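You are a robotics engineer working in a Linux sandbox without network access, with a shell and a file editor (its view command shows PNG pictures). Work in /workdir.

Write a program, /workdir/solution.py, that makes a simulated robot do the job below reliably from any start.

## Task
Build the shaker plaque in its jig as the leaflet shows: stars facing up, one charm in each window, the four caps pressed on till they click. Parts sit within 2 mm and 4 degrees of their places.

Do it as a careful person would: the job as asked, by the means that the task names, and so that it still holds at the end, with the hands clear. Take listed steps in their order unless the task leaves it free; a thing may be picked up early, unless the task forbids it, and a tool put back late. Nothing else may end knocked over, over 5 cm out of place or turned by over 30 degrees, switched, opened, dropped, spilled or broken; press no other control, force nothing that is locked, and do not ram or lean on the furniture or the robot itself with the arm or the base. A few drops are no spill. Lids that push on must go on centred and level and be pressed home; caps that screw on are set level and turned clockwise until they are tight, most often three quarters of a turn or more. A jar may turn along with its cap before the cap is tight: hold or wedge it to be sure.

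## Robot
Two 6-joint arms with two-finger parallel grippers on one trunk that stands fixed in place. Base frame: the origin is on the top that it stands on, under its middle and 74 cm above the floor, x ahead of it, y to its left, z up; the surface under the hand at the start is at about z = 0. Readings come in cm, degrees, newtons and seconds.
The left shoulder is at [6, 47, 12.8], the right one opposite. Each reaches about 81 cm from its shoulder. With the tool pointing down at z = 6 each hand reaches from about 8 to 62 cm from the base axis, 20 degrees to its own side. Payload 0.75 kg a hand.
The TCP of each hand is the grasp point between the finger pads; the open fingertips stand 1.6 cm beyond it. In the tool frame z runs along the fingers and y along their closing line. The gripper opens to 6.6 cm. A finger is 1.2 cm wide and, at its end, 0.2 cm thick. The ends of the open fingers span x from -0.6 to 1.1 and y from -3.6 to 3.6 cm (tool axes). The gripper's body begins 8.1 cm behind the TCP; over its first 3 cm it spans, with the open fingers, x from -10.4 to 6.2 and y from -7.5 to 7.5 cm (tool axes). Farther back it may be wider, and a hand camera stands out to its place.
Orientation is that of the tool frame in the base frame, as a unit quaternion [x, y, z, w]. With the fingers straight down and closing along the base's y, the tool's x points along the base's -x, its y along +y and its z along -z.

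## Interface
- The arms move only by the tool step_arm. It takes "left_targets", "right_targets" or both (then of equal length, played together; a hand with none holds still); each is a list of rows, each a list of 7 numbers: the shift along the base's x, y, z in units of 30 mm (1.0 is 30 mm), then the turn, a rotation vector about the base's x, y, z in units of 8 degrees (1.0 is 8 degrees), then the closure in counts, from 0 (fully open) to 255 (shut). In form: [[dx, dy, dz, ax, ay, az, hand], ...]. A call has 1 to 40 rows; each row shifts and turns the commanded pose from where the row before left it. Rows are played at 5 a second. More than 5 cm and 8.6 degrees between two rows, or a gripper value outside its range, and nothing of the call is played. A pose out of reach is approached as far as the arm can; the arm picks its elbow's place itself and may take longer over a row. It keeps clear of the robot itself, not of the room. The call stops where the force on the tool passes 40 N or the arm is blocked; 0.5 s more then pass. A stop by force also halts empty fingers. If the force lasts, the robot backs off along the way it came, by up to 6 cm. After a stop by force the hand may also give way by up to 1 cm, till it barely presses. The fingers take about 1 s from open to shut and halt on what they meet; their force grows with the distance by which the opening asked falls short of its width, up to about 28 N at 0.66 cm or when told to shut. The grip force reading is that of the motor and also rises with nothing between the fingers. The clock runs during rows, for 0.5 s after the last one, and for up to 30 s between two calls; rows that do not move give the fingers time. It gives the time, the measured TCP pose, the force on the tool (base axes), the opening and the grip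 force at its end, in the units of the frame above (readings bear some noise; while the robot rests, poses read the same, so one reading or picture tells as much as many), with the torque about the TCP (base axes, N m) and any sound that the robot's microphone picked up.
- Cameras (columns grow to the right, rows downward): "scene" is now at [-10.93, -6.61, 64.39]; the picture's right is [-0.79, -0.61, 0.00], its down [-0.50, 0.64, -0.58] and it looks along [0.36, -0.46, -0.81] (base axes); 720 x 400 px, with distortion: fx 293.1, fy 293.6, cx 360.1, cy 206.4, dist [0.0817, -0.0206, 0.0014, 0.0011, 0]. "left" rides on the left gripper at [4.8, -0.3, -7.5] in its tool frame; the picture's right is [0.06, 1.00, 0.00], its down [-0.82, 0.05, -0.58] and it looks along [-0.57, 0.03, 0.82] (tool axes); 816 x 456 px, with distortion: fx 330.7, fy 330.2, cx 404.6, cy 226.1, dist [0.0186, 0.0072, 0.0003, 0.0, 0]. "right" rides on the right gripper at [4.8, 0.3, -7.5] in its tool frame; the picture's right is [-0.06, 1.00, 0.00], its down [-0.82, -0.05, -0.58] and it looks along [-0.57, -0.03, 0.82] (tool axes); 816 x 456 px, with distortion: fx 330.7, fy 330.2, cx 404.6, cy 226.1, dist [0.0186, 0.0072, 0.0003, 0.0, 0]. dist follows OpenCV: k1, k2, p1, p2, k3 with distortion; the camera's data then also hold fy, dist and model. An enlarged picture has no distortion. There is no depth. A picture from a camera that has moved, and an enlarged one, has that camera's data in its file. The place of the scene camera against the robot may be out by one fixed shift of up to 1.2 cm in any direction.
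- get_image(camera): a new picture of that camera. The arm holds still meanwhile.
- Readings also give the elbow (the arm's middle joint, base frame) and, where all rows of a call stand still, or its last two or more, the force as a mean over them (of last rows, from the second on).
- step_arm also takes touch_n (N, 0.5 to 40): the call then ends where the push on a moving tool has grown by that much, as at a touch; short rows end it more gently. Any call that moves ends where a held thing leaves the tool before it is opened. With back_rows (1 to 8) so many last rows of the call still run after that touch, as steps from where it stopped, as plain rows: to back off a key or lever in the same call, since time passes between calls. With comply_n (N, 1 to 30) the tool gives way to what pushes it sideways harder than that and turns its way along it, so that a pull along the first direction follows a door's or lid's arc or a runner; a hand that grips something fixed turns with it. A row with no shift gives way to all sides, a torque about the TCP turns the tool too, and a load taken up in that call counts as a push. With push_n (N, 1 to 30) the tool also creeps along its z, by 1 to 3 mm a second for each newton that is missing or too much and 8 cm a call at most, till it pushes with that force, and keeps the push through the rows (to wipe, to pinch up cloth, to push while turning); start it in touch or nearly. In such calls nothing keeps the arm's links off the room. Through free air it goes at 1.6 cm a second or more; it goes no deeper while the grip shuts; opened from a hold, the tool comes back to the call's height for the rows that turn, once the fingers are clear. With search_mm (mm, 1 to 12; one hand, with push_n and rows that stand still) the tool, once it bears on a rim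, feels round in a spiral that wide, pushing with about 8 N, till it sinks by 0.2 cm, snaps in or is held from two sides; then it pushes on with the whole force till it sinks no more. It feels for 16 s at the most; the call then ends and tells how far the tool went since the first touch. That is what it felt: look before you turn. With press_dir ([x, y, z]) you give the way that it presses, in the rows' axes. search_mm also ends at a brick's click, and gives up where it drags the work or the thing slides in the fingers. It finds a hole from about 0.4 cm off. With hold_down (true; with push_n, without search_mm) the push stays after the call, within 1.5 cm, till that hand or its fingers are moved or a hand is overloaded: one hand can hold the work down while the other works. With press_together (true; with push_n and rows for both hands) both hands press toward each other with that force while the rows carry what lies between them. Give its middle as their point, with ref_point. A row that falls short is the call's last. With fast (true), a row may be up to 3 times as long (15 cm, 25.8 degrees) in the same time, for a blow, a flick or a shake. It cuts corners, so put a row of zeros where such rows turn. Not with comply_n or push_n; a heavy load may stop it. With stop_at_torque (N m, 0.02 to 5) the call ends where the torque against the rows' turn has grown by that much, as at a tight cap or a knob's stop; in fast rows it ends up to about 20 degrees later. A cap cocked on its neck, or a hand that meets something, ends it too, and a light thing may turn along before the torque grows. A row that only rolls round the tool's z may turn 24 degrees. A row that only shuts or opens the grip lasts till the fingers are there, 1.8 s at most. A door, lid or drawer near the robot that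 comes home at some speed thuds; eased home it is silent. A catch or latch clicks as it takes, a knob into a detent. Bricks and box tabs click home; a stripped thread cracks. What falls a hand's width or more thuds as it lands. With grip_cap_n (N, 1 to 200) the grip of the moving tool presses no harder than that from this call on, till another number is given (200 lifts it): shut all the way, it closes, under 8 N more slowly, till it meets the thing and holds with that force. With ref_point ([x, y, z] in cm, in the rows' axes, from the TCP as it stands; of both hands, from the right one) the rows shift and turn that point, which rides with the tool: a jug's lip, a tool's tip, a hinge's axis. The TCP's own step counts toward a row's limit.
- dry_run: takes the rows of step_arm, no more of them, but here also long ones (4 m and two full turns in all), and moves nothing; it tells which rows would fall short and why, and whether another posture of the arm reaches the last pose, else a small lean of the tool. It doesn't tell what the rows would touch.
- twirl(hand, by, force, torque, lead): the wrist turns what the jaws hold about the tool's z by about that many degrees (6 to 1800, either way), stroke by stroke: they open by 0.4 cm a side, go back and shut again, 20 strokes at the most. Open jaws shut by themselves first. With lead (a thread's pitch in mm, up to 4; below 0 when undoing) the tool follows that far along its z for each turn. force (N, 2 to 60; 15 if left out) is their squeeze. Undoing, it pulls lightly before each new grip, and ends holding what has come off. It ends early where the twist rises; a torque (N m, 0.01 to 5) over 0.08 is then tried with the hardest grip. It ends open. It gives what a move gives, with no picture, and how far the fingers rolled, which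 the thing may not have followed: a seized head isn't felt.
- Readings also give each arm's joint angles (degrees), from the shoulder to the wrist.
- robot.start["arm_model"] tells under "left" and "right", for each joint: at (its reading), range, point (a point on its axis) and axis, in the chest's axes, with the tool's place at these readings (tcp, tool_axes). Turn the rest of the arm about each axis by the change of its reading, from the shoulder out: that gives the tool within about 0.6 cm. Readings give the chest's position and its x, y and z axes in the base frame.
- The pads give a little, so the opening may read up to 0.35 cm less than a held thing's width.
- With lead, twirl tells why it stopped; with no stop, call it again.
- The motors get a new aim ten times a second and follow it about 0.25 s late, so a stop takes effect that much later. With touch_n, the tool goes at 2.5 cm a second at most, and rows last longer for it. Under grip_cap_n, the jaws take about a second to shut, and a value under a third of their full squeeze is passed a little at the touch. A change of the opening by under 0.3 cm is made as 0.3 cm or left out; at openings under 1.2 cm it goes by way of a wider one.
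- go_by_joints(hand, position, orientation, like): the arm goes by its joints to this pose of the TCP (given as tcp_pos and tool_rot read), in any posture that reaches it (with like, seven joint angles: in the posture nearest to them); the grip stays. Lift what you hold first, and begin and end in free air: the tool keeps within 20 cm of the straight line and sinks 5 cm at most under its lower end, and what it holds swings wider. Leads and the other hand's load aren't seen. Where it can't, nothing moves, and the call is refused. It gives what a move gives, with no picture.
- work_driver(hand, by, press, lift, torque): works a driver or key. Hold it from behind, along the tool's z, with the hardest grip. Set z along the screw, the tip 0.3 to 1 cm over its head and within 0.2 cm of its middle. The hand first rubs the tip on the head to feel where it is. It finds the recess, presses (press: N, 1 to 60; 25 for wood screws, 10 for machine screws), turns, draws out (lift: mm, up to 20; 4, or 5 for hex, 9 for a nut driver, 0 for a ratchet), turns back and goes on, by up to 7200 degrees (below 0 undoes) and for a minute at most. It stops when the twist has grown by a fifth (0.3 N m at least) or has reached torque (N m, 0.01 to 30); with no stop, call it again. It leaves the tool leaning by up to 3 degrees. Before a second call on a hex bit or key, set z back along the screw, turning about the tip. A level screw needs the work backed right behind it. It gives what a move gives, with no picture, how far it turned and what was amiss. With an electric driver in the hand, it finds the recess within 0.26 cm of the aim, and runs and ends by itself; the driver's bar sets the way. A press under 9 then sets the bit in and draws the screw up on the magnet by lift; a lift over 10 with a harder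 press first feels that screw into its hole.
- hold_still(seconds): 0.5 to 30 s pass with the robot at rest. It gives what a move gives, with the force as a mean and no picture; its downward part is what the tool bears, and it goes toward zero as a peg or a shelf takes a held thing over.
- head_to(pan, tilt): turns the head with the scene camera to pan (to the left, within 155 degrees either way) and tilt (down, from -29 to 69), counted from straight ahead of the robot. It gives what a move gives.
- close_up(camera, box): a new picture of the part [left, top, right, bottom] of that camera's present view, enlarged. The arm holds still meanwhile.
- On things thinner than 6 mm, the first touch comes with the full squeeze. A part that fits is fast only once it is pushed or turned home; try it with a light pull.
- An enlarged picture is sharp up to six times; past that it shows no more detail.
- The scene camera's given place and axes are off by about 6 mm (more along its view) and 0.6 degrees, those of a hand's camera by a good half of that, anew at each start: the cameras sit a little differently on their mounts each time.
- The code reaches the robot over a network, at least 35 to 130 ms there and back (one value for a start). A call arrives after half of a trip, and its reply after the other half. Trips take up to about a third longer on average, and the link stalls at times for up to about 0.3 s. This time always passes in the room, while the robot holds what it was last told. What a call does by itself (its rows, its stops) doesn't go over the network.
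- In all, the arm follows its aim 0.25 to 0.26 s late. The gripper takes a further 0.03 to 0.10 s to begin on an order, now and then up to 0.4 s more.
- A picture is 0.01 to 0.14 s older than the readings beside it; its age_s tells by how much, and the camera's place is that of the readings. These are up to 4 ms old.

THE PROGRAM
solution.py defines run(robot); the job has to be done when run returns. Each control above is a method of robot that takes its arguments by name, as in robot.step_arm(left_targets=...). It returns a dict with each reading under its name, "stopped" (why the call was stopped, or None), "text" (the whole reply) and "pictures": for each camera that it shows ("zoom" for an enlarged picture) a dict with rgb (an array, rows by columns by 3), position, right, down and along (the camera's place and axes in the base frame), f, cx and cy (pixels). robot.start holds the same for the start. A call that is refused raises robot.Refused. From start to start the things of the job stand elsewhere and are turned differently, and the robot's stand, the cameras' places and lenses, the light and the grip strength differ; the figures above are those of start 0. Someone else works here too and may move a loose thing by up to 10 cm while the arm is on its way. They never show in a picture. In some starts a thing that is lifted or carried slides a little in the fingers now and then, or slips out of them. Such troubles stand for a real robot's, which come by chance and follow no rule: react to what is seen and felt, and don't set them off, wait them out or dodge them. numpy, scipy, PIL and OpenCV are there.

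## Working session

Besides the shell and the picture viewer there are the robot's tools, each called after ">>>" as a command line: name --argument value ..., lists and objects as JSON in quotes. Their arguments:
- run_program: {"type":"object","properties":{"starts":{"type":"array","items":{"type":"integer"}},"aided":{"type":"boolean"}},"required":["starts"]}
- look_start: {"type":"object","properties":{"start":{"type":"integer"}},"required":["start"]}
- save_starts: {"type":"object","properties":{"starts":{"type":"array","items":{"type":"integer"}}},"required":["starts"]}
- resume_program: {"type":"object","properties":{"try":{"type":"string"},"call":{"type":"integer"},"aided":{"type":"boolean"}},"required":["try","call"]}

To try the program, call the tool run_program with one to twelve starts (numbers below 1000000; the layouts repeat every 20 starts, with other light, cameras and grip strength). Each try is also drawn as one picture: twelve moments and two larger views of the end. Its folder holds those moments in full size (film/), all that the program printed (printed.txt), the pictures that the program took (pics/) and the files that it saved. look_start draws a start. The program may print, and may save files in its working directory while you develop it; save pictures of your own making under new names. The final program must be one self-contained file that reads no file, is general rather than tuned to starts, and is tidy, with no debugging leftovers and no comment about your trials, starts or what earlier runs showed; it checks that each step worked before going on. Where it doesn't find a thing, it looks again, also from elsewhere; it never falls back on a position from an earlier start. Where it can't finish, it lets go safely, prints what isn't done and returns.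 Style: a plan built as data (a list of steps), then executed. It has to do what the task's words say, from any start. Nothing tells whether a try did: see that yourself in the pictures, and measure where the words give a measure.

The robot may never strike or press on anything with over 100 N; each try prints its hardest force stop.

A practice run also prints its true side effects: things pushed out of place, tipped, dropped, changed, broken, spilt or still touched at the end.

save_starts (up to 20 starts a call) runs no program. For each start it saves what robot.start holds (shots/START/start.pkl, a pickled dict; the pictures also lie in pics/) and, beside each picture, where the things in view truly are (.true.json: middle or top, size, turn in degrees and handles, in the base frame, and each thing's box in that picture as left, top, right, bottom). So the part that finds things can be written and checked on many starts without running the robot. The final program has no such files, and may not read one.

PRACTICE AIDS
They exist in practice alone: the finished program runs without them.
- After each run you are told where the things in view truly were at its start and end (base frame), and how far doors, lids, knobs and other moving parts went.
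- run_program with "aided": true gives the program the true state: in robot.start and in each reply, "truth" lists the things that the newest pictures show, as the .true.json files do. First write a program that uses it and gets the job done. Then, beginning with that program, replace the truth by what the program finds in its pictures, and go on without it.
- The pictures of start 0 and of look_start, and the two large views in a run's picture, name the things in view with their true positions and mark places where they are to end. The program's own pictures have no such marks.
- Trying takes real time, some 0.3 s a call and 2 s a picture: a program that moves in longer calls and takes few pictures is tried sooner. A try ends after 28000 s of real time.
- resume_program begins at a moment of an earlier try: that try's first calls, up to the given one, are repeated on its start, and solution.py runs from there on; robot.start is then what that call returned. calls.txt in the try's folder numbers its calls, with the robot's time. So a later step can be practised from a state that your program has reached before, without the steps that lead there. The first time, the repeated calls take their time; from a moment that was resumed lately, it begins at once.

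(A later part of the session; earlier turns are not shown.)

```bash
cd /workdir && cat build.sh && wc -l src/* && cat src/1_geometry.py src/2_vision.py
```

```text
#!/bin/bash
# usage: build.sh [trailers...]
cd /workdir
python - "$@" <<'PY'
import sys,glob
s='\n\n'.join(open(f).read().rstrip('\n')+'\n' for f in sorted(glob.glob('src/[0-9]_*.py')))
for t in sys.argv[1:]: s+=open('work/'+t+'.py').read()
open('solution.py','w').write(s); compile(s,'s','exec'); print(len(s.splitlines()),'lines')
PY
  278 src/1_geometry.py
  339 src/2_vision.py
  307 src/3_arm.py
  537 src/4_job.py
 1461 total
"""Builds the shaker plaque in its jig with the right arm.

The head camera finds the parts. The hand camera calibrates the arm against the jig, measures each
part before it is gripped and again in the fingers, and checks it once it is placed.
Lengths are in cm, angles in degrees, forces in N. Poses are 4 x 4 matrices.
"""
import re
from dataclasses import dataclass

import cv2
import numpy as np
from scipy.optimize import least_squares
from scipy.spatial.transform import Rotation


class Setback(Exception):
    """A step did not work out."""


# ---------------------------------------------------------------- poses

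def pose(rotation=np.eye(3), position=(0, 0, 0)):
    T = np.eye(4)
    T[:3, :3], T[:3, 3] = rotation, position
    return T


def shift(x=0.0, y=0.0, z=0.0):
    return pose(position=(x, y, z))


def turn(vector):
    return pose(cv2.Rodrigues(np.radians(np.asarray(vector, float)))[0])


def twist(six):
    """The pose made of a shift and a rotation vector."""
    return shift(*six[:3]) @ turn(six[3:6])


def flat(x, y, z, yaw):
    return twist((x, y, z, 0, 0, yaw))


def inverse(T):
    return pose(T[:3, :3].T, -T[:3, :3].T @ T[:3, 3])


def apply(T, points):
    return np.asarray(points, float) @ T[:3, :3].T + T[:3, 3]


def gap(A, B=np.eye(4)):
    """The shift and the rotation vector that lead from B to A, in the axes that both are given in."""
    rotation = Rotation.from_matrix(A[:3, :3] @ B[:3, :3].T)
    return np.r_[A[:3, 3] - B[:3, 3], rotation.as_rotvec(degrees=True)]


def unit(vectors):
    return vectors / (np.linalg.norm(vectors, axis=-1, keepdims=True) + 1e-12)


def squared_up(matrix):
    u, _, vt = np.linalg.svd(np.asarray(matrix, float))
    return u @ vt


def wrap(angle, period=360.0):
    return (angle + period / 2) % period - period / 2


def yaw_of(T):
    return np.degrees(np.arctan2(T[1, 0], T[0, 0]))


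def tilt_of(T):
    return np.degrees(np.arccos(np.clip(T[2, 2], -1, 1)))


def distance(A, B):
    """How far two poses are apart, seen from above."""
    return np.linalg.norm(A[:2, 3] - B[:2, 3])


def heading(yaw):
    return np.array([np.cos(np.radians(yaw)), np.sin(np.radians(yaw)), 0.0])


FLIP = turn((0, 180, 0))


def pointing_down(position, yaw, lean=0.0):
    """A hand pose whose camera looks along yaw; lean swings the fingertips that way too."""
    return flat(*position, yaw) @ turn((0, -lean, 0)) @ FLIP


# ---------------------------------------------------------------- shapes
# An edge sample is a row of a point, the edge's direction, a direction into the thing,
# and the change of log colour that is expected on the way in (zeros where any will do).

ANY = (0, 0, 0)
LIGHTER = (1, 1, 1)
YELLOWER = (0.5, 0.5, -1)
UP = np.array([0.0, 0.0, 1.0])


def chain_edges(corners, step, change, inward=None, closed=True):
    """Samples along a polyline; the thing lies to its left unless inward gives the direction."""
    corners = np.vstack([corners, corners[:1]]) if closed else np.asarray(corners, float)
    sides = np.diff(corners, axis=0)
    run = np.r_[0, np.cumsum(np.linalg.norm(sides, axis=1))]
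    count = max(int(run[-1] / step), 4)
    at = (np.arange(count) + 0.5) * run[-1] / count
    side = np.searchsorted(run, at) - 1
    along = unit(sides[side])
    points = corners[side] + along * (at - run[side])[:, None]
    into = np.cross(UP, along) if inward is None else np.broadcast_to(inward, points.shape)
    return np.c_[points, along, into, np.tile(change, (count, 1))]


def raised(outline, z):
    return np.c_[outline, np.full(len(outline), z)]


def rectangle(length, width, x=0.0):
    return np.array([(-1, -1), (1, -1), (1, 1), (-1, 1)]) * (length / 2, width / 2) + (x, 0)


def circle(radius, centre=(0, 0), count=32):
    angles = np.arange(count) * 2 * np.pi / count
    return radius * np.c_[np.cos(angles), np.sin(angles)] + centre


def star_outline(outer=1.25, inner=0.75):
    return np.array([(inner if i % 2 else outer) * heading(90 + 36 * i)[:2] for i in range(10)])


def heart_outline(width=2.3):
    t = -np.linspace(0, 2 * np.pi, 64, endpoint=False)
    y = 13 * np.cos(t) - 5 * np.cos(2 * t) - 2 * np.cos(3 * t) - np.cos(4 * t)
    return np.c_[16 * np.sin(t) ** 3, y - (y.max() + y.min()) / 2] * width / 32


def turned_edges(profile, centre, eye, step, change):
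    """The silhouette of an upright convex body of revolution with these (radius, z) rings."""
    points = np.vstack([raised(circle(radius, centre), z) for radius, z in profile])
    middle = points.mean(0)
    along = unit(middle - eye)
    across = unit(np.cross(along, (0.01, 0.02, 1)))
    rays = points - eye
    seen = np.c_[rays @ across, rays @ np.cross(along, across)] / (rays @ along)[:, None]
    hull = points[cv2.convexHull(seen.astype(np.float32) * 1000, returnPoints=False)[:, 0]]
    edges = chain_edges(hull, step, change)
    edges[:, 6:9] = unit(middle - edges[:, :3])
    return edges


def unhidden(edges, eye, low, high):
    """The samples that a box between the corners low and high does not hide from the eye."""
    rays = eye - edges[:, :3] + 1e-9
    a, b = (np.array(low) - edges[:, :3]) / rays, (np.array(high) - edges[:, :3]) / rays
    enter, leave = np.minimum(a, b).max(1), np.maximum(a, b).min(1)
    return edges[(leave <= np.maximum(enter, 0)) | (enter >= 1)]


@dataclass(eq=False)
class Part:
    """A flat part. Its origin is the middle of its underside."""
    name: str
    outline: np.ndarray
    height: float
    symmetry: float             # the least turn that leaves it looking the same; 0 if round
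    hue: float                  # direction of its (red - green, blue - green) log colour
    change: tuple               # log colour step from the table onto it
    openings: tuple = ()
    profile: tuple = ()         # (radius, z) rings, for a body of revolution
    plain_walls: bool = False   # its walls lack the colour of its top

    @property
    def radius(self):
        return np.linalg.norm(self.outline, axis=1).max()

    @property
    def is_layer(self):
        return self.radius > 5

    def corners(self):
        return np.vstack([raised(self.outline, 0), raised(self.outline, self.height)])

    def edges(self, eye):
        if self.profile:
            radius, z = self.profile[1]
            shoulder = chain_edges(raised(circle(radius), z), 0.04, ANY)
            facing = shoulder[:, 6:9] @ unit(eye * (1, 1, 0)) < -0.6
            return np.vstack([turned_edges(self.profile, (0, 0), eye, 0.04, self.change), shoulder[facing]])
        step = 0.15 if self.is_layer else 0.05
        top = chain_edges(raised(self.outline, self.height), step, self.change)
        inner = [chain_edges(raised(o[::-1], self.height), 0.08, ANY) for o in self.openings]
        if self.plain_walls:
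            return np.vstack([top] + inner)
        facing = ((eye - top[:, :3]) * top[:, 6:9]).sum(1) < 0
        foot = top[facing]
        foot[:, 2], foot[:, 6:9] = 0, UP
        top[facing, 9:] = ANY
        return np.vstack([top if self.height > 0.35 else top[~facing], foot] + inner)


POSTS = np.array([(-6.9, -1.6), (-6.9, 1.6), (6.9, -1.6), (6.9, 1.6)])
POST_RADIUS, POST_TIP_RADIUS, POST_TAPER, POST_TOP = 0.24, 0.14, 0.2, 4.7
JIG_RIM, JIG_TOP, BACK_RIM, BACK_TOP = 1.5, 1.6, 1.9, 2.0
REST_TOP = 1.4
WINDOW = 3.2

PLATE = rectangle(16, 5)
JIG_OUTLINE = rectangle(20, 8)
HOLES = tuple(circle(0.3, post) for post in POSTS)
WINDOWS = tuple(rectangle(WINDOW, WINDOW, x) for x in (-4, 0, 4))

JIG = Part("jig", JIG_OUTLINE, JIG_TOP, 180, -58, YELLOWER)
BOARD = Part("starry board", PLATE, 0.3, 180, 112, (-0.6, -0.4, 1),
             tuple(circle(0.375, post) for post in POSTS), plain_walls=True)
SPACER = Part("spacer frame", PLATE, 1.0, 180, 0, ANY, HOLES + WINDOWS)
PANE = Part("clear pane", PLATE, 0.3, 180, 160, (-1, 0.5, 0.5), HOLES)
FRONT = Part("teal front frame", PLATE, 0.4, 180, 180, (-1, 0.5, 0.5), HOLES + WINDOWS)
STAR = Part("star charm", star_outline(), 0.9, 72, -84, YELLOWER)
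HEART = Part("heart charm", heart_outline(), 0.9, 360, -3, (1, -0.5, -0.5))
DISC = Part("disc charm", circle(1.15, count=48), 0.9, 0, 26, (0.7, -1, 0.3))
CAP = Part("cap", circle(0.72), 1.3, 0, -74, YELLOWER, profile=((0.72, 0), (0.72, 1.04), (0.42, 1.3)))

LAYERS = (BOARD, SPACER, PANE, FRONT)


def seat_height(layer):
    """The height of a layer's underside in the finished plaque."""
    return BACK_TOP + sum(below.height for below in LAYERS[:LAYERS.index(layer)])


def far_rim(outline, z, eye, change):
    """The stretches of a bevelled rim that stand out against what lies behind them."""
    edges = chain_edges(raised(outline, z), 0.15, change)
    return edges[((eye - edges[:, :3]) * edges[:, 6:9]).sum(1) > -0.5]


def jig_edges(eye, stack_top):
    screws = [chain_edges(raised(circle(0.4, (x, 0)), JIG_TOP + 0.02), 0.08, (-0.5, -0.5, 1)) for x in (-9, 9)]
    edges = np.vstack([far_rim(JIG_OUTLINE, JIG_RIM, eye, YELLOWER)] + screws)
    return unhidden(edges, eye, (-8.15, -2.65, 0), (8.15, 2.65, stack_top))


def post_edges(eye, stack_top, posts=POSTS):
    edges = [far_rim(PLATE, BACK_RIM, eye, LIGHTER)] if stack_top == BACK_TOP else []
    for post in posts:
        shaft = turned_edges(((POST_RADIUS, stack_top), (POST_RADIUS, POST_TOP - POST_TAPER)), post, eye, 0.06, ANY)
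        edges += [shaft[shaft[:, 2] < POST_TOP - POST_TAPER - 0.05],
                  chain_edges(raised(circle(POST_TIP_RADIUS, post), POST_TOP), 0.04, ANY)]
    return np.vstack(edges)


# The hand's frame has the tool's axes and its origin midway between the ends of the fingers.
FINGER_HULLS = (
    np.array([(0.5, 0, 0), (-0.5, 0, 0), (0.5, 0.2, 0), (-0.5, 0.2, 0),
              (1.45, 2.5, -5), (1.45, 0.55, -5), (-2.5, 0.55, -5), (-2.5, 2.5, -5)]),
    np.array([(x + 0.85, y, z - 6.0) for x, z in circle(1.35, count=12) for y in (0.6, 3.3)]),
    np.array([(-2.46, 0.55, -5), (-3.33, 0.8, -7.2), (-3.33, 6, -7.2), (1, 3.6, -7), (1, 0.8, -7)]),
)


def finger_edges(eye, opening):
    near, far = np.array([0.49, 0, 0]), np.array([-0.49, 0, 0])
    outer = near + (0, 0.195, 0)
    lines = ((near, far, (0, 1, 0)), (far, far + (-1.577, 0.459, -4), (0, 1, 0)),
             (outer, outer + (0.382, 0.916, -2), (-1, -1, 0)))
    edges = np.vstack([chain_edges([a, b], 0.06, (-1, -1, -1), inward, closed=False)[1:-1]
                       for a, b, inward in lines])
    edges[:, 1] += opening / 2
    return np.vstack([edges, edges * np.r_[np.tile((1, -1, 1), 3), 1, 1, 1]])


# ---------------------------------------------------------------- pictures

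def camera_pose(picture):
    axes = np.stack([picture["right"], picture["down"], picture["along"]], 1)
    return pose(squared_up(axes), picture["position"])


class View:
    """A picture with its lens and the pose of its camera."""

    def __init__(self, picture, camera):
        self.pose = camera
        self.image = cv2.GaussianBlur(np.asarray(picture["rgb"], np.float32), (0, 0), 0.6)
        self.size = np.array(self.image.shape[1::-1])
        self.focal = np.array([picture["f"], picture.get("fy", picture["f"])])
        self.centre = np.array([picture["cx"], picture["cy"]])
        self.distortion = np.array(picture.get("dist", np.zeros(5)), float)
        self.clear = np.ones(self.image.shape[:2], np.uint8)

    @property
    def eye(self):
        return self.pose[:3, 3]

    def pixels(self, points):
        local = apply(inverse(self.pose), points)
        depth = np.maximum(local[..., 2], 0.3)
        x, y = local[..., 0] / depth, local[..., 1] / depth
        k1, k2, p1, p2, k3 = self.distortion
        r2 = np.minimum(x * x + y * y, 2.5)
        gain = 1 + r2 * (k1 + r2 * (k2 + r2 * k3))
        bent = [x * gain + 2 * p1 * x * y + p2 * (r2 + 2 * x * x),
                y * gain + 2 * p2 * x * y + p1 * (r2 + 2 * y * y)]
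        return np.stack(bent, -1) * self.focal + self.centre

    def shows(self, pixels, margin=3):
        inside = ((pixels >= margin) & (pixels < self.size - 1 - margin)).all(-1)
        index = np.round(pixels[inside]).astype(int)
        inside[inside] = self.clear[index[:, 1], index[:, 0]] > 0
        return inside

    def cover(self, points, margin=0.0):
        """Leaves out the part of the picture that the convex hull of these points takes up."""
        pixels = np.clip(self.pixels(points), -5000, 5000)
        hull = cv2.convexHull(np.round(pixels).astype(np.int32))
        cv2.fillConvexPoly(self.clear, hull, 0)
        width = round(2 * margin * self.focal[0] / np.linalg.norm(points[0] - self.eye))
        cv2.polylines(self.clear, [hull], True, 0, max(width, 1))

    def box(self, points, widest=6.0):
        """The part of the picture to enlarge so as to see these points."""
        pixels = self.pixels(points)
        low, high = np.maximum(pixels.min(0), 0), np.minimum(pixels.max(0), self.size)
        half = self.size * np.clip(((high - low) / self.size).max(), 1 / widest, 1) / 2
        middle = np.clip((low + high) / 2, half, self.size - half)
        return [int(v) for v in np.r_[middle - half, middle + half]]

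    def white(self):
        """The log colour of the grey table."""
        logs = np.log(self.image[::4, ::4][self.clear[::4, ::4] > 0] + 8)
        logs = logs[logs[:, 1] > np.percentile(logs[:, 1], 25)]
        tints = logs - logs[:, 1:2]
        grey = np.zeros(3)
        for limit in (0.25, 0.12, 0.06):
            near = np.linalg.norm(tints - grey, axis=1) < limit
            if near.sum() > 20:
                grey = np.median(tints[near], axis=0)
        return grey + np.median(logs[near, 1] if near.any() else logs[:, 1])


# ---------------------------------------------------------------- fitting shapes to edges

NO_EDGE = 1e3


def find_edges(view, pixels, normals, changes, reach):
    """For each sample, how far along its normal the three strongest fitting edges lie."""
    steps = np.arange(-reach - 2, reach + 2.01, 0.5)
    tangents = normals[:, ::-1] * (1, -1)
    profile = 0
    for side in (-1.5, -0.5, 0.5, 1.5):
        at = ((pixels + side * tangents)[:, None] + steps[:, None] * normals[:, None]).astype(np.float32)
        profile += cv2.remap(view.image, at[..., 0], at[..., 1], cv2.INTER_LINEAR,
                             borderMode=cv2.BORDER_REPLICATE) / 4
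    slope = np.linalg.norm(profile[:, 5:-1] - profile[:, 1:-5], axis=2) / 2
    logs = np.log(profile + 8)
    expected = np.einsum("nsc,nc->ns", logs[:, 7:-1] - logs[:, 1:-7], changes)
    fitting = (expected > 0.012) | ~changes.any(1)[:, None]
    before, here, after = slope[:, :-2], slope[:, 1:-1], slope[:, 2:]
    peaks = np.where((here > before) & (here >= after) & (here > 1.8) & fitting, here, 0)
    peaks[peaks < 0.25 * peaks.max(1, keepdims=True)] = 0
    offsets = steps[4:-4] + 0.25 * (before - after) / np.minimum(before - 2 * here + after, -1e-6)
    best = np.argsort(-peaks, axis=1)[:, :3]
    return np.where(np.take_along_axis(peaks, best, 1) > 0, np.take_along_axis(offsets, best, 1), NO_EDGE)


@dataclass
class Match:
    """One body's edge samples in one view, and the edges found near them."""
    view: View
    body: int
    points: np.ndarray
    pixels: np.ndarray
    normals: np.ndarray
    offsets: np.ndarray
    reach: float
    scale: float    # pixels per cm


def match_edges(view, body, edges_of, T, reach):
    edges = edges_of(apply(inverse(T), view.eye))
    pixels = view.pixels(apply(T, edges[:, :3]))
    shown = view.shows(pixels)
    edges, pixels = edges[shown], pixels[shown]
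    if len(edges) == 0:
        return None
    along, inward = (view.pixels(apply(T, edges[:, :3] + 0.01 * edges[:, i:i + 3])) - pixels for i in (3, 6))
    normals = unit(along[:, ::-1] * (1, -1))
    normals *= np.where((normals * inward).sum(1) < 0, -1, 1)[:, None]
    scale = view.focal[0] / np.median(apply(inverse(view.pose) @ T, edges[:, :3])[:, 2])
    reach = float(np.clip(reach * scale, 2, 60))
    offsets = find_edges(view, pixels, normals, edges[:, 9:], reach)
    return Match(view, body, edges[:, :3], pixels, normals, offsets, reach, scale)


@dataclass
class Fit:
    values: np.ndarray
    poses: list
    agreement: np.ndarray   # for each body, the share of its samples that lie on an edge
    information: np.ndarray


def fit_edges(views, shapes, place, spread, reaches, start=None):
    """Finds the values, zero on average with this spread, at which place() puts the shapes on edges."""
    prior = np.diag(1 / np.square(spread))
    values = np.zeros(len(spread)) if start is None else np.array(start, float)
    for reach in reaches:
        matches = [match_edges(view, body, shape, T, reach)
                   for body, (shape, T) in enumerate(zip(shapes, place(values))) for view in views]
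        matches = [m for m in matches if m]
        if not matches:
            return Fit(values, place(values), np.zeros(len(shapes)), prior)

        def drift(trial):
            poses = place(trial)
            return np.concatenate([((m.view.pixels(apply(poses[m.body], m.points)) - m.pixels)
                                    * m.normals).sum(1) for m in matches])

        def each(field):
            return np.concatenate([np.full(len(m.points), getattr(m, field)) for m in matches])

        slopes = np.stack([drift(values + step) / 1e-3 for step in np.eye(len(values)) * 1e-3], 1)
        offsets = np.vstack([m.offsets for m in matches])
        change = np.zeros(len(values))
        for share in np.geomspace(0.6, 0.2, 6):
            misses = (slopes @ change)[:, None] - offsets
            miss = np.take_along_axis(misses, np.abs(misses).argmin(1)[:, None], 1)[:, 0]
            width = np.maximum(share * each("reach"), 0.6)
            weight = 1 / (1 + (miss / width) ** 2) ** 2 / (3 * width) ** 2
            information = (slopes.T * weight) @ slopes + prior
            change -= np.linalg.solve(information, slopes.T @ (weight * miss) + prior @ (values + change))
        values = values + change
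    on_edge = np.abs(miss) < np.maximum(1.0, 0.025 * each("scale"))
    counts = [each("body") == body for body in range(len(shapes))]
    agreement = np.array([on_edge[c].sum() / max(c.sum(), 25) for c in counts])
    return Fit(values, place(values), agreement, information)


def fit_pose(views, shape, guess, spread, reaches, starts=(None,)):
    """The best fit of one shape near a guessed pose; spread and starts are in the shape's axes."""
    fits = [fit_edges(views, [shape], lambda v: [guess @ twist(v)], spread, reaches, start) for start in starts]
    return max(fits, key=lambda fit: fit.agreement[0])


# ---------------------------------------------------------------- finding parts by colour

def ramp(values, low, high):
    return np.clip((values - low) / (high - low), 0, 1)


class Chart:
    """Views redrawn from above on a level plane, as log colours against the table's."""

    def __init__(self, views, low, high, z, scale):
        self.low, self.z, self.scale, self.eye = np.array(low, float), z, scale, views[0].eye
        xs, ys = (np.arange(a, b, 1 / scale) for a, b in zip(low, high))
        grid = np.stack([*np.meshgrid(xs, ys), np.full((len(ys), len(xs)), z)], -1)
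        logs = np.zeros(grid.shape, np.float32)
        self.seen = np.zeros(grid.shape[:2], bool)
        for view in views:
            pixels = view.pixels(grid).astype(np.float32)
            shown = view.shows(pixels, 1)
            colours = np.log(cv2.remap(view.image, pixels[..., 0], pixels[..., 1], cv2.INTER_LINEAR) + 8)
            shared, fresh = shown & self.seen, shown & ~self.seen
            white = np.median((colours - logs)[shared], axis=0) if shared.sum() > 200 else view.white()
            logs[fresh] = (colours - white)[fresh]
            self.seen |= fresh
        self.light = logs[..., 1]
        self.red, self.blue = logs[..., 0] - self.light, logs[..., 2] - self.light
        self.vividness = np.hypot(self.red, self.blue)

    def disc(self, radius):
        return cv2.getStructuringElement(cv2.MORPH_ELLIPSE, (2 * round(radius * self.scale) + 1,) * 2)

    def clutter(self):
        """A mask of all that is not bare table, which is the largest stretch of smooth grey."""
        light = cv2.GaussianBlur(self.light, (0, 0), 0.15 * self.scale)
        steps = cv2.morphologyEx(light, cv2.MORPH_GRADIENT, self.disc(0.4))
        plain = (steps < 0.07) & (self.vividness < 0.12) & self.seen
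        labels = cv2.connectedComponents(plain.astype(np.uint8), connectivity=4)[1]
        return labels != 1 + np.bincount(labels.ravel(), minlength=2)[1:].argmax()

    def cells(self, points):
        return (np.asarray(points)[..., :2] - self.low) * self.scale

    def values(self, grid, points):
        """The values of a grid of cells at these points."""
        column, row = np.clip(np.round(self.cells(points)).astype(int), 0, np.array(grid.shape[::-1]) - 1).T
        return grid[row, column]

    def fill(self, outline):
        """A mask of the cells within an outline."""
        mask = np.zeros(self.seen.shape, np.uint8)
        cv2.fillPoly(mask, [np.round(self.cells(outline) * 16).astype(np.int32)], 1, shift=4)
        return mask > 0

    def shadow(self, part, place, margin):
        """A mask of the cells in which a part shows, with a margin round it."""
        rays = apply(place, part.corners()) - self.eye
        landed = self.eye + rays * ((self.z - self.eye[2]) / rays[:, 2:])
        mask = self.fill(cv2.convexHull(landed[:, :2].astype(np.float32))[:, 0])
        return cv2.dilate(mask.astype(np.uint8), self.disc(margin)) > 0

    def likeness(self, part):
        """How much each cell has the colour of a part, from 0 to 1."""
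        if part is SPACER:
            return ramp(self.light, -0.2, 0.6) * ramp(self.vividness, 0.2, 0.1)
        if part is PANE:
            return ramp(0.4 * self.blue - self.red, -0.03, 0.11) * ramp(self.vividness, 0.35, 0.2)
        off = np.abs(wrap(np.degrees(np.arctan2(self.blue, self.red)) - part.hue))
        faint, vivid = (0.25, 0.45) if part in (STAR, FRONT) else (0.12, 0.26)
        spread = {BOARD: 25, FRONT: 20, HEART: 12, DISC: 13, STAR: 10, CAP: 11, JIG: 14}[part]
        return ramp(off, 1.6 * spread, 0.8 * spread) * ramp(self.vividness, faint, vivid)

    def stencil(self, part, yaw, slant):
        """Weights that sum to 1 over a part's silhouette and to -1 over a border round it."""
        border = 0.8 if part.is_layer else 0.45
        half = int((part.radius + border + np.linalg.norm(slant)) * self.scale) + 1
        mask = np.zeros((2 * half + 1,) * 2, np.uint8)

        def draw(outline, offset, value):
            corners = (outline @ flat(0, 0, 0, yaw)[:2, :2].T + offset) * self.scale + half
            cv2.fillPoly(mask, [np.round(corners * 16).astype(np.int32)], value, shift=4)

        for share in np.linspace(0.2 if part.profile else 0, 1, 6):
            draw(part.outline * (1 - 0.45 / (part.radius * self.scale)), slant * share, 1)
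        for opening in part.openings:
            draw(opening, 0, 0)
        around = cv2.dilate(mask, self.disc(border)) - mask
        return (mask / mask.sum() - around / around.sum()).astype(np.float32)

    def find(self, part, yaws=None, count=1, ignore=None):
        """The best (score, pose) matches of a part whose top lies in the chart's plane."""
        likeness = self.likeness(part).astype(np.float32)
        seen = self.seen if ignore is None else self.seen & ~ignore
        likeness[~seen] = 0
        if yaws is None:
            yaws = np.arange(0, max(part.symmetry, 1), 3 if part.is_layer else 8)
        middle = self.low + np.array(self.seen.shape[::-1]) / (2 * self.scale)
        slant = (self.eye[:2] - middle) * part.height / (self.eye[2] - self.z + part.height)
        scores = np.array([cv2.filter2D(likeness, -1, self.stencil(part, yaw, slant),
                                        borderType=cv2.BORDER_CONSTANT) for yaw in yaws])
        best, found = scores.max(0), []
        for _ in range(count):
            row, column = np.unravel_index(best.argmax(), best.shape)
            x, y = self.low + np.array([column, row]) / self.scale
            yaw = yaws[scores[:, row, column].argmax()]
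            found.append((float(best[row, column]), flat(x, y, self.z - part.height, yaw)))
            cv2.circle(best, (int(column), int(row)), int(1.5 * min(part.radius, 2) * self.scale), -1, -1)
        return found




# ---------------------------------------------------------------- the head camera's survey

TABLE = ((-4, -66), (66, 18))
TILES = [raised(rectangle(32, 38) + (x, y), 0) for x in (12, 41) for y in (-39, -4)]
HEAD_AIM = {"pan": -27, "tilt": 60}
LEAFLET_SLOPE = 1.7


def head_views(robot):
    robot.head_to(**HEAD_AIM)
    picture = robot.get_image(camera="scene")["pictures"]["scene"]
    wide = View(picture, camera_pose(picture))
    pictures = [robot.close_up(camera="scene", box=wide.box(tile))["pictures"]["zoom"] for tile in TILES]
    return [View(picture, camera_pose(picture)) for picture in pictures]


def usual_height(part):
    """The height of a part's underside where it waits to be built in."""
    return REST_TOP if part in LAYERS else 0.0


def table_chart(views, part):
    return Chart(views, *TABLE, usual_height(part) + part.height, 4 if part.is_layer else 8)


class Room:
    """Where the jig is, where the table is bare, and where big things such as the leaflets stand."""

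    def __init__(self, views):
        self.chart = chart = Chart(views, *TABLE, 0, 4)
        found = {part: table_chart(views, part).find(part)[0] for part in (JIG, BOARD, SPACER, FRONT)}
        score, jig = found[JIG]
        if score < 0.4:
            raise Setback("the jig is not in view")
        self.jig = flat(*jig[:3, 3], wrap(yaw_of(jig) + 90, 180) - 90)
        clutter = chart.clutter()
        self.free = cv2.distanceTransform((~clutter).astype(np.uint8), cv2.DIST_L2, 5) / chart.scale
        for part, (_, place) in found.items():
            clutter &= ~chart.shadow(part, place, 1.5)
        big = cv2.morphologyEx(clutter.astype(np.uint8), cv2.MORPH_OPEN, chart.disc(6))
        inside, outside = (cv2.distanceTransform(mask, cv2.DIST_L2, 5) for mask in (big, 1 - big))
        self.depth = (inside - outside) / chart.scale

    def big_things(self, chart):
        """A mask of their cells in another chart of the whole table."""
        return cv2.resize(self.depth, chart.seen.shape[::-1]) > 0.5

    def intrusion(self, points):
        """How far these points come into the space kept for the big things, which slope like leaflets."""
        return max((self.chart.values(self.depth, points) + 1.5 - points[:, 2] / LEAFLET_SLOPE).max(), 0)

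    def spare_place(self):
        """The barest spot of the table beside the jig."""
        spots = np.array([apply(self.jig, (x, y, 0)) for x in np.arange(-20, 6.0) for y in np.arange(-16, 6.0)])
        return shift(*spots[self.chart.values(self.free, spots).argmax()])
```

```bash
cd /workdir && cat src/3_arm.py
```

```text
# ---------------------------------------------------------------- the arm

JOINTS = [0, 1, 3, 4, 5, 6]     # waist, shoulder, elbow, forearm roll, wrist pitch, wrist roll
CAMERA_MOUNT = twist((4.795, 0.288, -7.491, -26.875, -28.52, 90.212))
HAND_IN_TOOL = shift(0.33, 0, 1.6)
FULL_OPENING = 6.6
SAG = np.array([0, 0.5, -0.2, 0, 0.7, 0])
RUN_UP = np.array([0.8, 1.9, 1.3, 1.4, -3.2, 1.2])
STICTION = np.array([0.12, 0, 0.33, 0.18, -0.29, 0.12])
STIFFNESS = np.array([43, 265, 227, 10, 37, 10])      # N m per radian
ERROR_SPREAD = np.r_[1.5, 1.5, 0.5, 0.5, 0.5, 1.0, np.full(6, 2.5), 0.12, 0.12, 0.12, 0.5, 0.5, 0.5]


class Kinematics:
    def __init__(self, start, side):
        model, chest = start["arm_model"][side], np.array(start["chest position"])
        self.points = np.array(model["point"])[JOINTS] + chest
        self.axes = unit(np.array(model["axis"])[JOINTS])
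        self.home = np.array(model["at"])[JOINTS]
        self.low, self.high = np.array(model["range"])[JOINTS].T
        self.tool = pose(squared_up(model["tool_axes"]).T, model["tcp"] + chest)
        self.shoulder = self.points[1]

    def chain(self, joints):
        T, points, axes = np.eye(4), [], []
        for point, axis, angle in zip(self.points, self.axes, joints - self.home):
            points.append(apply(T, point))
            axes.append(T[:3, :3] @ axis)
            T = T @ shift(*point) @ turn(axis * angle) @ shift(*-point)
        return np.array(points), np.array(axes), T @ self.tool

    def forward(self, joints):
        return self.chain(joints)[2]

    def solve(self, target, joints):
        joints = np.array(joints, float)
        for _ in range(40):
            points, axes, tool = self.chain(joints)
            slopes = np.vstack([np.radians(np.cross(axes, tool[:3, 3] - points)).T, axes.T])
            step = np.linalg.solve(slopes.T @ slopes + 1e-4 * np.eye(6), slopes.T @ gap(target, tool))
            joints += step * min(1, 12 / (np.abs(step).max() + 1e-9))
            if np.abs(step).max() < 1e-3:
                break
        return joints

    def bearing(self, position):
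        x, y = position[:2] - self.shoulder[:2]
        return np.degrees(np.arctan2(y, x))


class Arm:
    """Moves the hand to true poses: it corrects for the readings' errors and for the joints' lag."""

    def __init__(self, robot, side):
        self.robot, self.side = robot, side
        self.kinematics = Kinematics(robot.start, side)
        self.errors = np.zeros(18)      # pose of the arm's foot, joint offsets, pose of the camera
        self.hand_in_camera = inverse(CAMERA_MOUNT) @ HAND_IN_TOOL
        self.finger_match = 0.0
        self.camera_biases = []
        self.sightings = []
        self.nudge = np.zeros(6)        # a correction that the next row takes along
        self.closure = 0.0
        self.clicks = 0
        self.read(robot.start)
        self.aim = self.joints

    def read(self, reply):
        side = self.side
        self.reply = reply
        self.tool = pose(Rotation.from_quat(reply[side + "_tool_rot"]).as_matrix(), reply[side + "_tcp_pos"])
        self.joints = self.kinematics.solve(self.tool, np.array(reply[side + "_joint angles"])[JOINTS])
        self.opening = reply[side + "_gripper_width"]
        self.squeeze = reply[side + "_grasp_force"]
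        self.force = np.array(reply[side + "_ft_force"])
        self.clicks += any(sound in str(reply.get("heard")) for sound in ("snap", "click"))

    # -- the calibrated model

    def camera_at(self, joints, errors=None):
        errors = self.errors if errors is None else errors
        foot = shift(*self.kinematics.shoulder)
        return (foot @ twist(errors[:6]) @ inverse(foot) @ self.kinematics.forward(joints + errors[6:12])
                @ CAMERA_MOUNT @ twist(errors[12:]))

    def hand_at(self, joints):
        return self.camera_at(joints) @ self.hand_in_camera

    @property
    def hand(self):
        return self.hand_at(self.joints)

    @property
    def goal(self):
        """Where the hand was last sent."""
        return self.hand_at(self.aim)

    def yaw_at(self, hand):
        """The hand's yaw, counted so that the wrist does not pass its stop."""
        bearing = self.kinematics.bearing(hand[:3, 3])
        return bearing + wrap(np.degrees(np.arctan2(-hand[0, 1], hand[1, 1])) - bearing)

    def joints_for(self, hand, near=None):
        if near is None:
            bearing = self.kinematics.bearing(hand[:3, 3])
            near = np.array([bearing, 5, 100, 0, 70, bearing - self.yaw_at(hand)])
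            near[[0, 5]] *= self.kinematics.axes[0, 2], 1
        foot = shift(*self.kinematics.shoulder)
        tool = (foot @ inverse(twist(self.errors[:6])) @ inverse(foot) @ hand
                @ inverse(CAMERA_MOUNT @ twist(self.errors[12:]) @ self.hand_in_camera))
        return self.kinematics.solve(tool, near + self.errors[6:12]) - self.errors[6:12]

    def reaches(self, hand, least_bend=33):
        joints = self.joints_for(hand)
        within = (joints > self.kinematics.low + 6).all() and (joints < self.kinematics.high - 6).all()
        return within and joints[2] > least_bend and joints[4] > 12 and np.abs(gap(self.hand_at(joints), hand)).max() < 0.05

    def calibrate(self, joints, seen, known, covariance):
        """Takes in that a thing whose pose is known was seen at another pose from these joint angles."""
        doubt = covariance + np.diag(np.square([0.015] * 3 + [0.05] * 3))
        weights = np.linalg.cholesky(np.linalg.inv(doubt)).T
        self.sightings.append((joints, inverse(self.camera_at(joints)) @ seen, known, weights))
        mount = gap(inverse(CAMERA_MOUNT) @ HAND_IN_TOOL @ inverse(self.hand_in_camera))

        def misfit(errors):
            misses = [w @ gap(inverse(T) @ self.camera_at(q, errors) @ local) for q, local, T, w in self.sightings]
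            return np.concatenate(misses + [(errors - np.r_[np.zeros(12), mount]) / ERROR_SPREAD])

        self.errors = least_squares(misfit, self.errors, loss="soft_l1", f_scale=2, diff_step=None).x

    # -- moving

    def rows(self, aims, closures):
        tools = [self.kinematics.forward(aim - SAG) for aim in [self.aim, *aims]]
        steps = np.array([gap(b, a) for a, b in zip(tools, tools[1:])])
        steps[0] += self.nudge
        return np.c_[steps / (3, 3, 3, 8, 8, 8), closures].tolist()

    def play(self, aims, closures=None):
        """Sends joint aims as rows."""
        closures = [self.closure] * len(aims) if closures is None else closures
        for first in range(0, len(aims), 40):
            rows = self.rows(aims[first:first + 40], closures[first:first + 40])
            self.read(self.robot.step_arm(**{self.side + "_targets": rows}))
            short = re.search(r"out of reach.*?row (\d+)", self.reply["text"])
            last = first + (int(short.group(1)) if short else len(rows)) - 1
            self.aim, self.closure, self.nudge = np.array(aims[last]), closures[last], np.zeros(6)
            if self.reply["stopped"]:
                self.aim, self.nudge = self.joints, gap(self.kinematics.forward(self.joints - SAG), self.tool)
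                raise Setback(f"the arm stopped: {self.reply['stopped']}")
            if short:
                raise Setback("the arm cannot reach that far")

    def lifted(self, hand, z):
        """The pose at least this high, drawn in towards the shoulder if the arm is too short for it."""
        hand = shift(z=max(z - hand[2, 3], 0)) @ hand
        inward = shift(*-heading(self.kinematics.bearing(hand[:3, 3])))
        while np.linalg.norm(hand[:2, 3] - self.kinematics.shoulder[:2]) > 45 and not self.reaches(hand, 28):
            hand = inward @ hand
        return hand

    def may_go(self, hand):
        """Whether the arm reaches a pose from above and stays clear of the robot, with some room to spare."""
        if not self.reaches(hand):
            return False
        inward = shift(*-0.6 * heading(self.kinematics.bearing(hand[:3, 3])))
        way = self.way(self.goal, self.lifted(hand, hand[2, 3] + 8), 100, 200) + [inward @ hand]
        rows = self.rows([self.joints_for(T) for T in way], [self.closure] * len(way))
        text = self.robot.dry_run(**{self.side + "_targets": rows})["text"]
        if "fall short" in text: note("   dry", len(rows), text)
        return "fall short" not in text or f"row {len(rows)}" not in text

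    def way(self, start, end, speed, spin=35.0):
        """Hand poses, a row apart, along a straight line with a gentle start and stop."""
        yaws = self.yaw_at(start), self.yaw_at(end)
        leans = [gap(inverse(pointing_down(T[:3, 3], yaw)) @ T)[3:] for T, yaw in zip((start, end), yaws)]
        seconds = max(np.linalg.norm(end[:3, 3] - start[:3, 3]) / speed,
                      (abs(yaws[1] - yaws[0]) + np.linalg.norm(leans[1] - leans[0])) / spin)
        count = int(seconds * 5 * 1.25) + 2
        pace = np.minimum(np.minimum(np.arange(count) + 0.5, np.arange(count)[::-1] + 0.5), max(count / 6, 0.5))
        return [pointing_down(start[:3, 3] + t * (end[:3, 3] - start[:3, 3]), yaws[0] + t * (yaws[1] - yaws[0]))
                @ turn(leans[0] + t * (leans[1] - leans[0])) for t in np.cumsum(pace) / pace.sum()]

    def move(self, *targets, speed=12.0):
        joints, start, aims = self.aim, self.goal, []
        for target in targets:
            for hand in self.way(start, target, speed):
                joints = self.joints_for(hand, joints)
                aims.append(joints)
            start = target
        self.play(aims + aims[-1:] * 2)

    def rise(self, z, speed=8.0):
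        if self.goal[2, 3] < z - 0.1:
            self.move(self.lifted(self.goal, z), speed=speed)

    def travel(self, target, height, speed=12.0):
        """Goes to a pose, crossing the table no lower than this height."""
        start, stops = self.goal, []
        if distance(start, target) > 1.5 or abs(self.yaw_at(start) - self.yaw_at(target)) > 10:
            stops = [self.lifted(T, height) for T in (start, target) if T[2, 3] < height - 0.2]
        self.move(*stops, target, speed=speed)
        if np.linalg.norm(gap(self.hand, target)[:3]) > 3:
            self.aim = self.joints
            raise Setback("the arm did not get there")

    def off_course(self, target, span=0.0):
        """How far sinking would take the hand past a pose, and points that far along the hand's x."""
        probes = np.array([(-span, 0, 0), (span, 0, 0)])
        misses = apply(self.hand, probes) - apply(target, probes)
        slope = self.shoulder_slope()[:3]
        return np.linalg.norm(misses - misses[:, 2:] * slope / slope[2], axis=1).max()

    def settle(self, target, tolerance, span=0.0, tries=14):
        """Brings the hand onto a pose in free air, ready to sink from there.

        The joints stick, so each try comes in from above and from the same side, leaves all joints but
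        the shoulder free of strain, and corrects the miss of the try before. The first try stays higher.
        """
        run_up = [STICTION - RUN_UP * share for share in np.r_[0.5, 1, 1, np.linspace(0.88, 0, 8), 0]]
        for attempt in range(tries):
            goal = target if attempt or abs(self.hand[2, 3] - target[2, 3]) < 0.3 else shift(z=0.8) @ target
            joints = self.joints_for(goal, self.joints)
            self.play([joints + offset for offset in run_up + [0, 0]])
            miss, off = gap(self.hand, goal), self.off_course(goal, span)
            note("   try", miss, off)
            if np.abs(miss).max() > 4:
                break
            level = abs(miss[2]) + span * np.radians(np.linalg.norm(miss[3:5])) < 0.18
            if goal is target and level and off < tolerance * (1 + attempt / tries):
                return
            self.nudge = gap(self.kinematics.forward(joints), self.tool) * max(0.75 ** attempt, 0.4)
        if off > 4 * tolerance or abs(miss[2]) > 0.5:
            raise Setback("the hand did not line up")

    def sink(self, depth):
        """Lowers the hand by the shoulder alone, so that the other joints stay where they stick."""
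        step = np.eye(6)[1] * depth / -self.shoulder_slope()[2]
        count = max(int(abs(depth) / 0.08), 2)
        self.play([self.aim + step * share for share in np.r_[np.arange(1, count + 1) / count, 1]])

    def shoulder_slope(self, joints=None):
        joints = self.joints if joints is None else joints
        return gap(self.hand_at(joints + np.eye(6)[1]), self.hand_at(joints))

    def over(self, target, height):
        """The pose from which sinking by this height leads onto the target."""
        joints = self.joints_for(target)
        return self.hand_at(joints + np.eye(6)[1] * height / self.shoulder_slope(joints)[2])

    def sink_to(self, z):
        """Sinks to a height without forcing the way, and returns how far above it the hand stays."""
        force = self.force[2]
        for most in (2.0, 0.2):
            if self.hand[2, 3] - z > 0.06 and self.force[2] < force + 5:
                self.sink(min(self.hand[2, 3] - z, most))
        return self.hand[2, 3] - z

    def press(self, forces):
        """Pushes straight down with these forces in turn until something clicks, then eases off."""
        points, axes, _ = self.kinematics.chain(self.joints + self.errors[6:12])
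        levers = np.cross(axes, self.hand[:3, 3] - points)[:, 2] / 100
        rest, per_newton, clicks = self.aim, np.degrees(-levers / STIFFNESS), self.clicks
        for force in forces:
            self.play([rest + per_newton * force] * 3)
            note("   press", force, self.hand[:3, 3], self.force, self.clicks)
            if self.clicks > clicks or self.force[2] > 34:
                break
        self.play([rest + per_newton * force * share for share in (0.7, 0.4, 0.15, 0.15)])

    def set_opening(self, opening, rows=3):
        closure = 255 * (1 - np.clip(opening, 0, FULL_OPENING) / FULL_OPENING)
        closures = list(np.linspace(self.closure, closure, rows + 1)[1:]) + [closure]
        self.play([self.aim] * len(closures), closures)

    # -- looking

    def find_fingers(self, view):
        """Learns where the fully open fingers are in front of the camera, if this view is the best so far."""
        fit = fit_pose([view], lambda eye: finger_edges(eye, FULL_OPENING),
                       view.pose @ inverse(CAMERA_MOUNT) @ HAND_IN_TOOL, [0.2] * 3 + [0.3] * 3,
                       (0.6, 0.4, 0.2, 0.1, 0.06))
        if fit.agreement[0] > self.finger_match:
            self.finger_match, self.hand_in_camera = fit.agreement[0], inverse(view.pose) @ fit.poses[0]

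    def view(self, picture, find_fingers=False):
        tool = camera_pose(picture) @ inverse(CAMERA_MOUNT)
        self.camera_biases.append(gap(self.tool, tool))
        bias = np.median(self.camera_biases, axis=0)
        tool = pose(turn(bias[3:])[:3, :3] @ tool[:3, :3], tool[:3, 3] + bias[:3])
        joints = self.kinematics.solve(tool, self.joints)
        view = View(picture, self.camera_at(joints))
        if find_fingers:
            self.find_fingers(view)
        view.joints, view.hand = joints, self.hand_at(joints)
        for hull in FINGER_HULLS:
            for side in (1, -1):
                view.cover(apply(view.hand, (hull + (0, self.opening / 2, 0)) * (1, side, 1)), 0.08)
        return view

    def look(self, find_fingers=False):
        return self.view(self.robot.get_image(camera=self.side)["pictures"][self.side], find_fingers)

    def zoom(self, wide, points):
        return self.view(self.robot.close_up(camera=self.side, box=wide.box(points))["pictures"]["zoom"])
```

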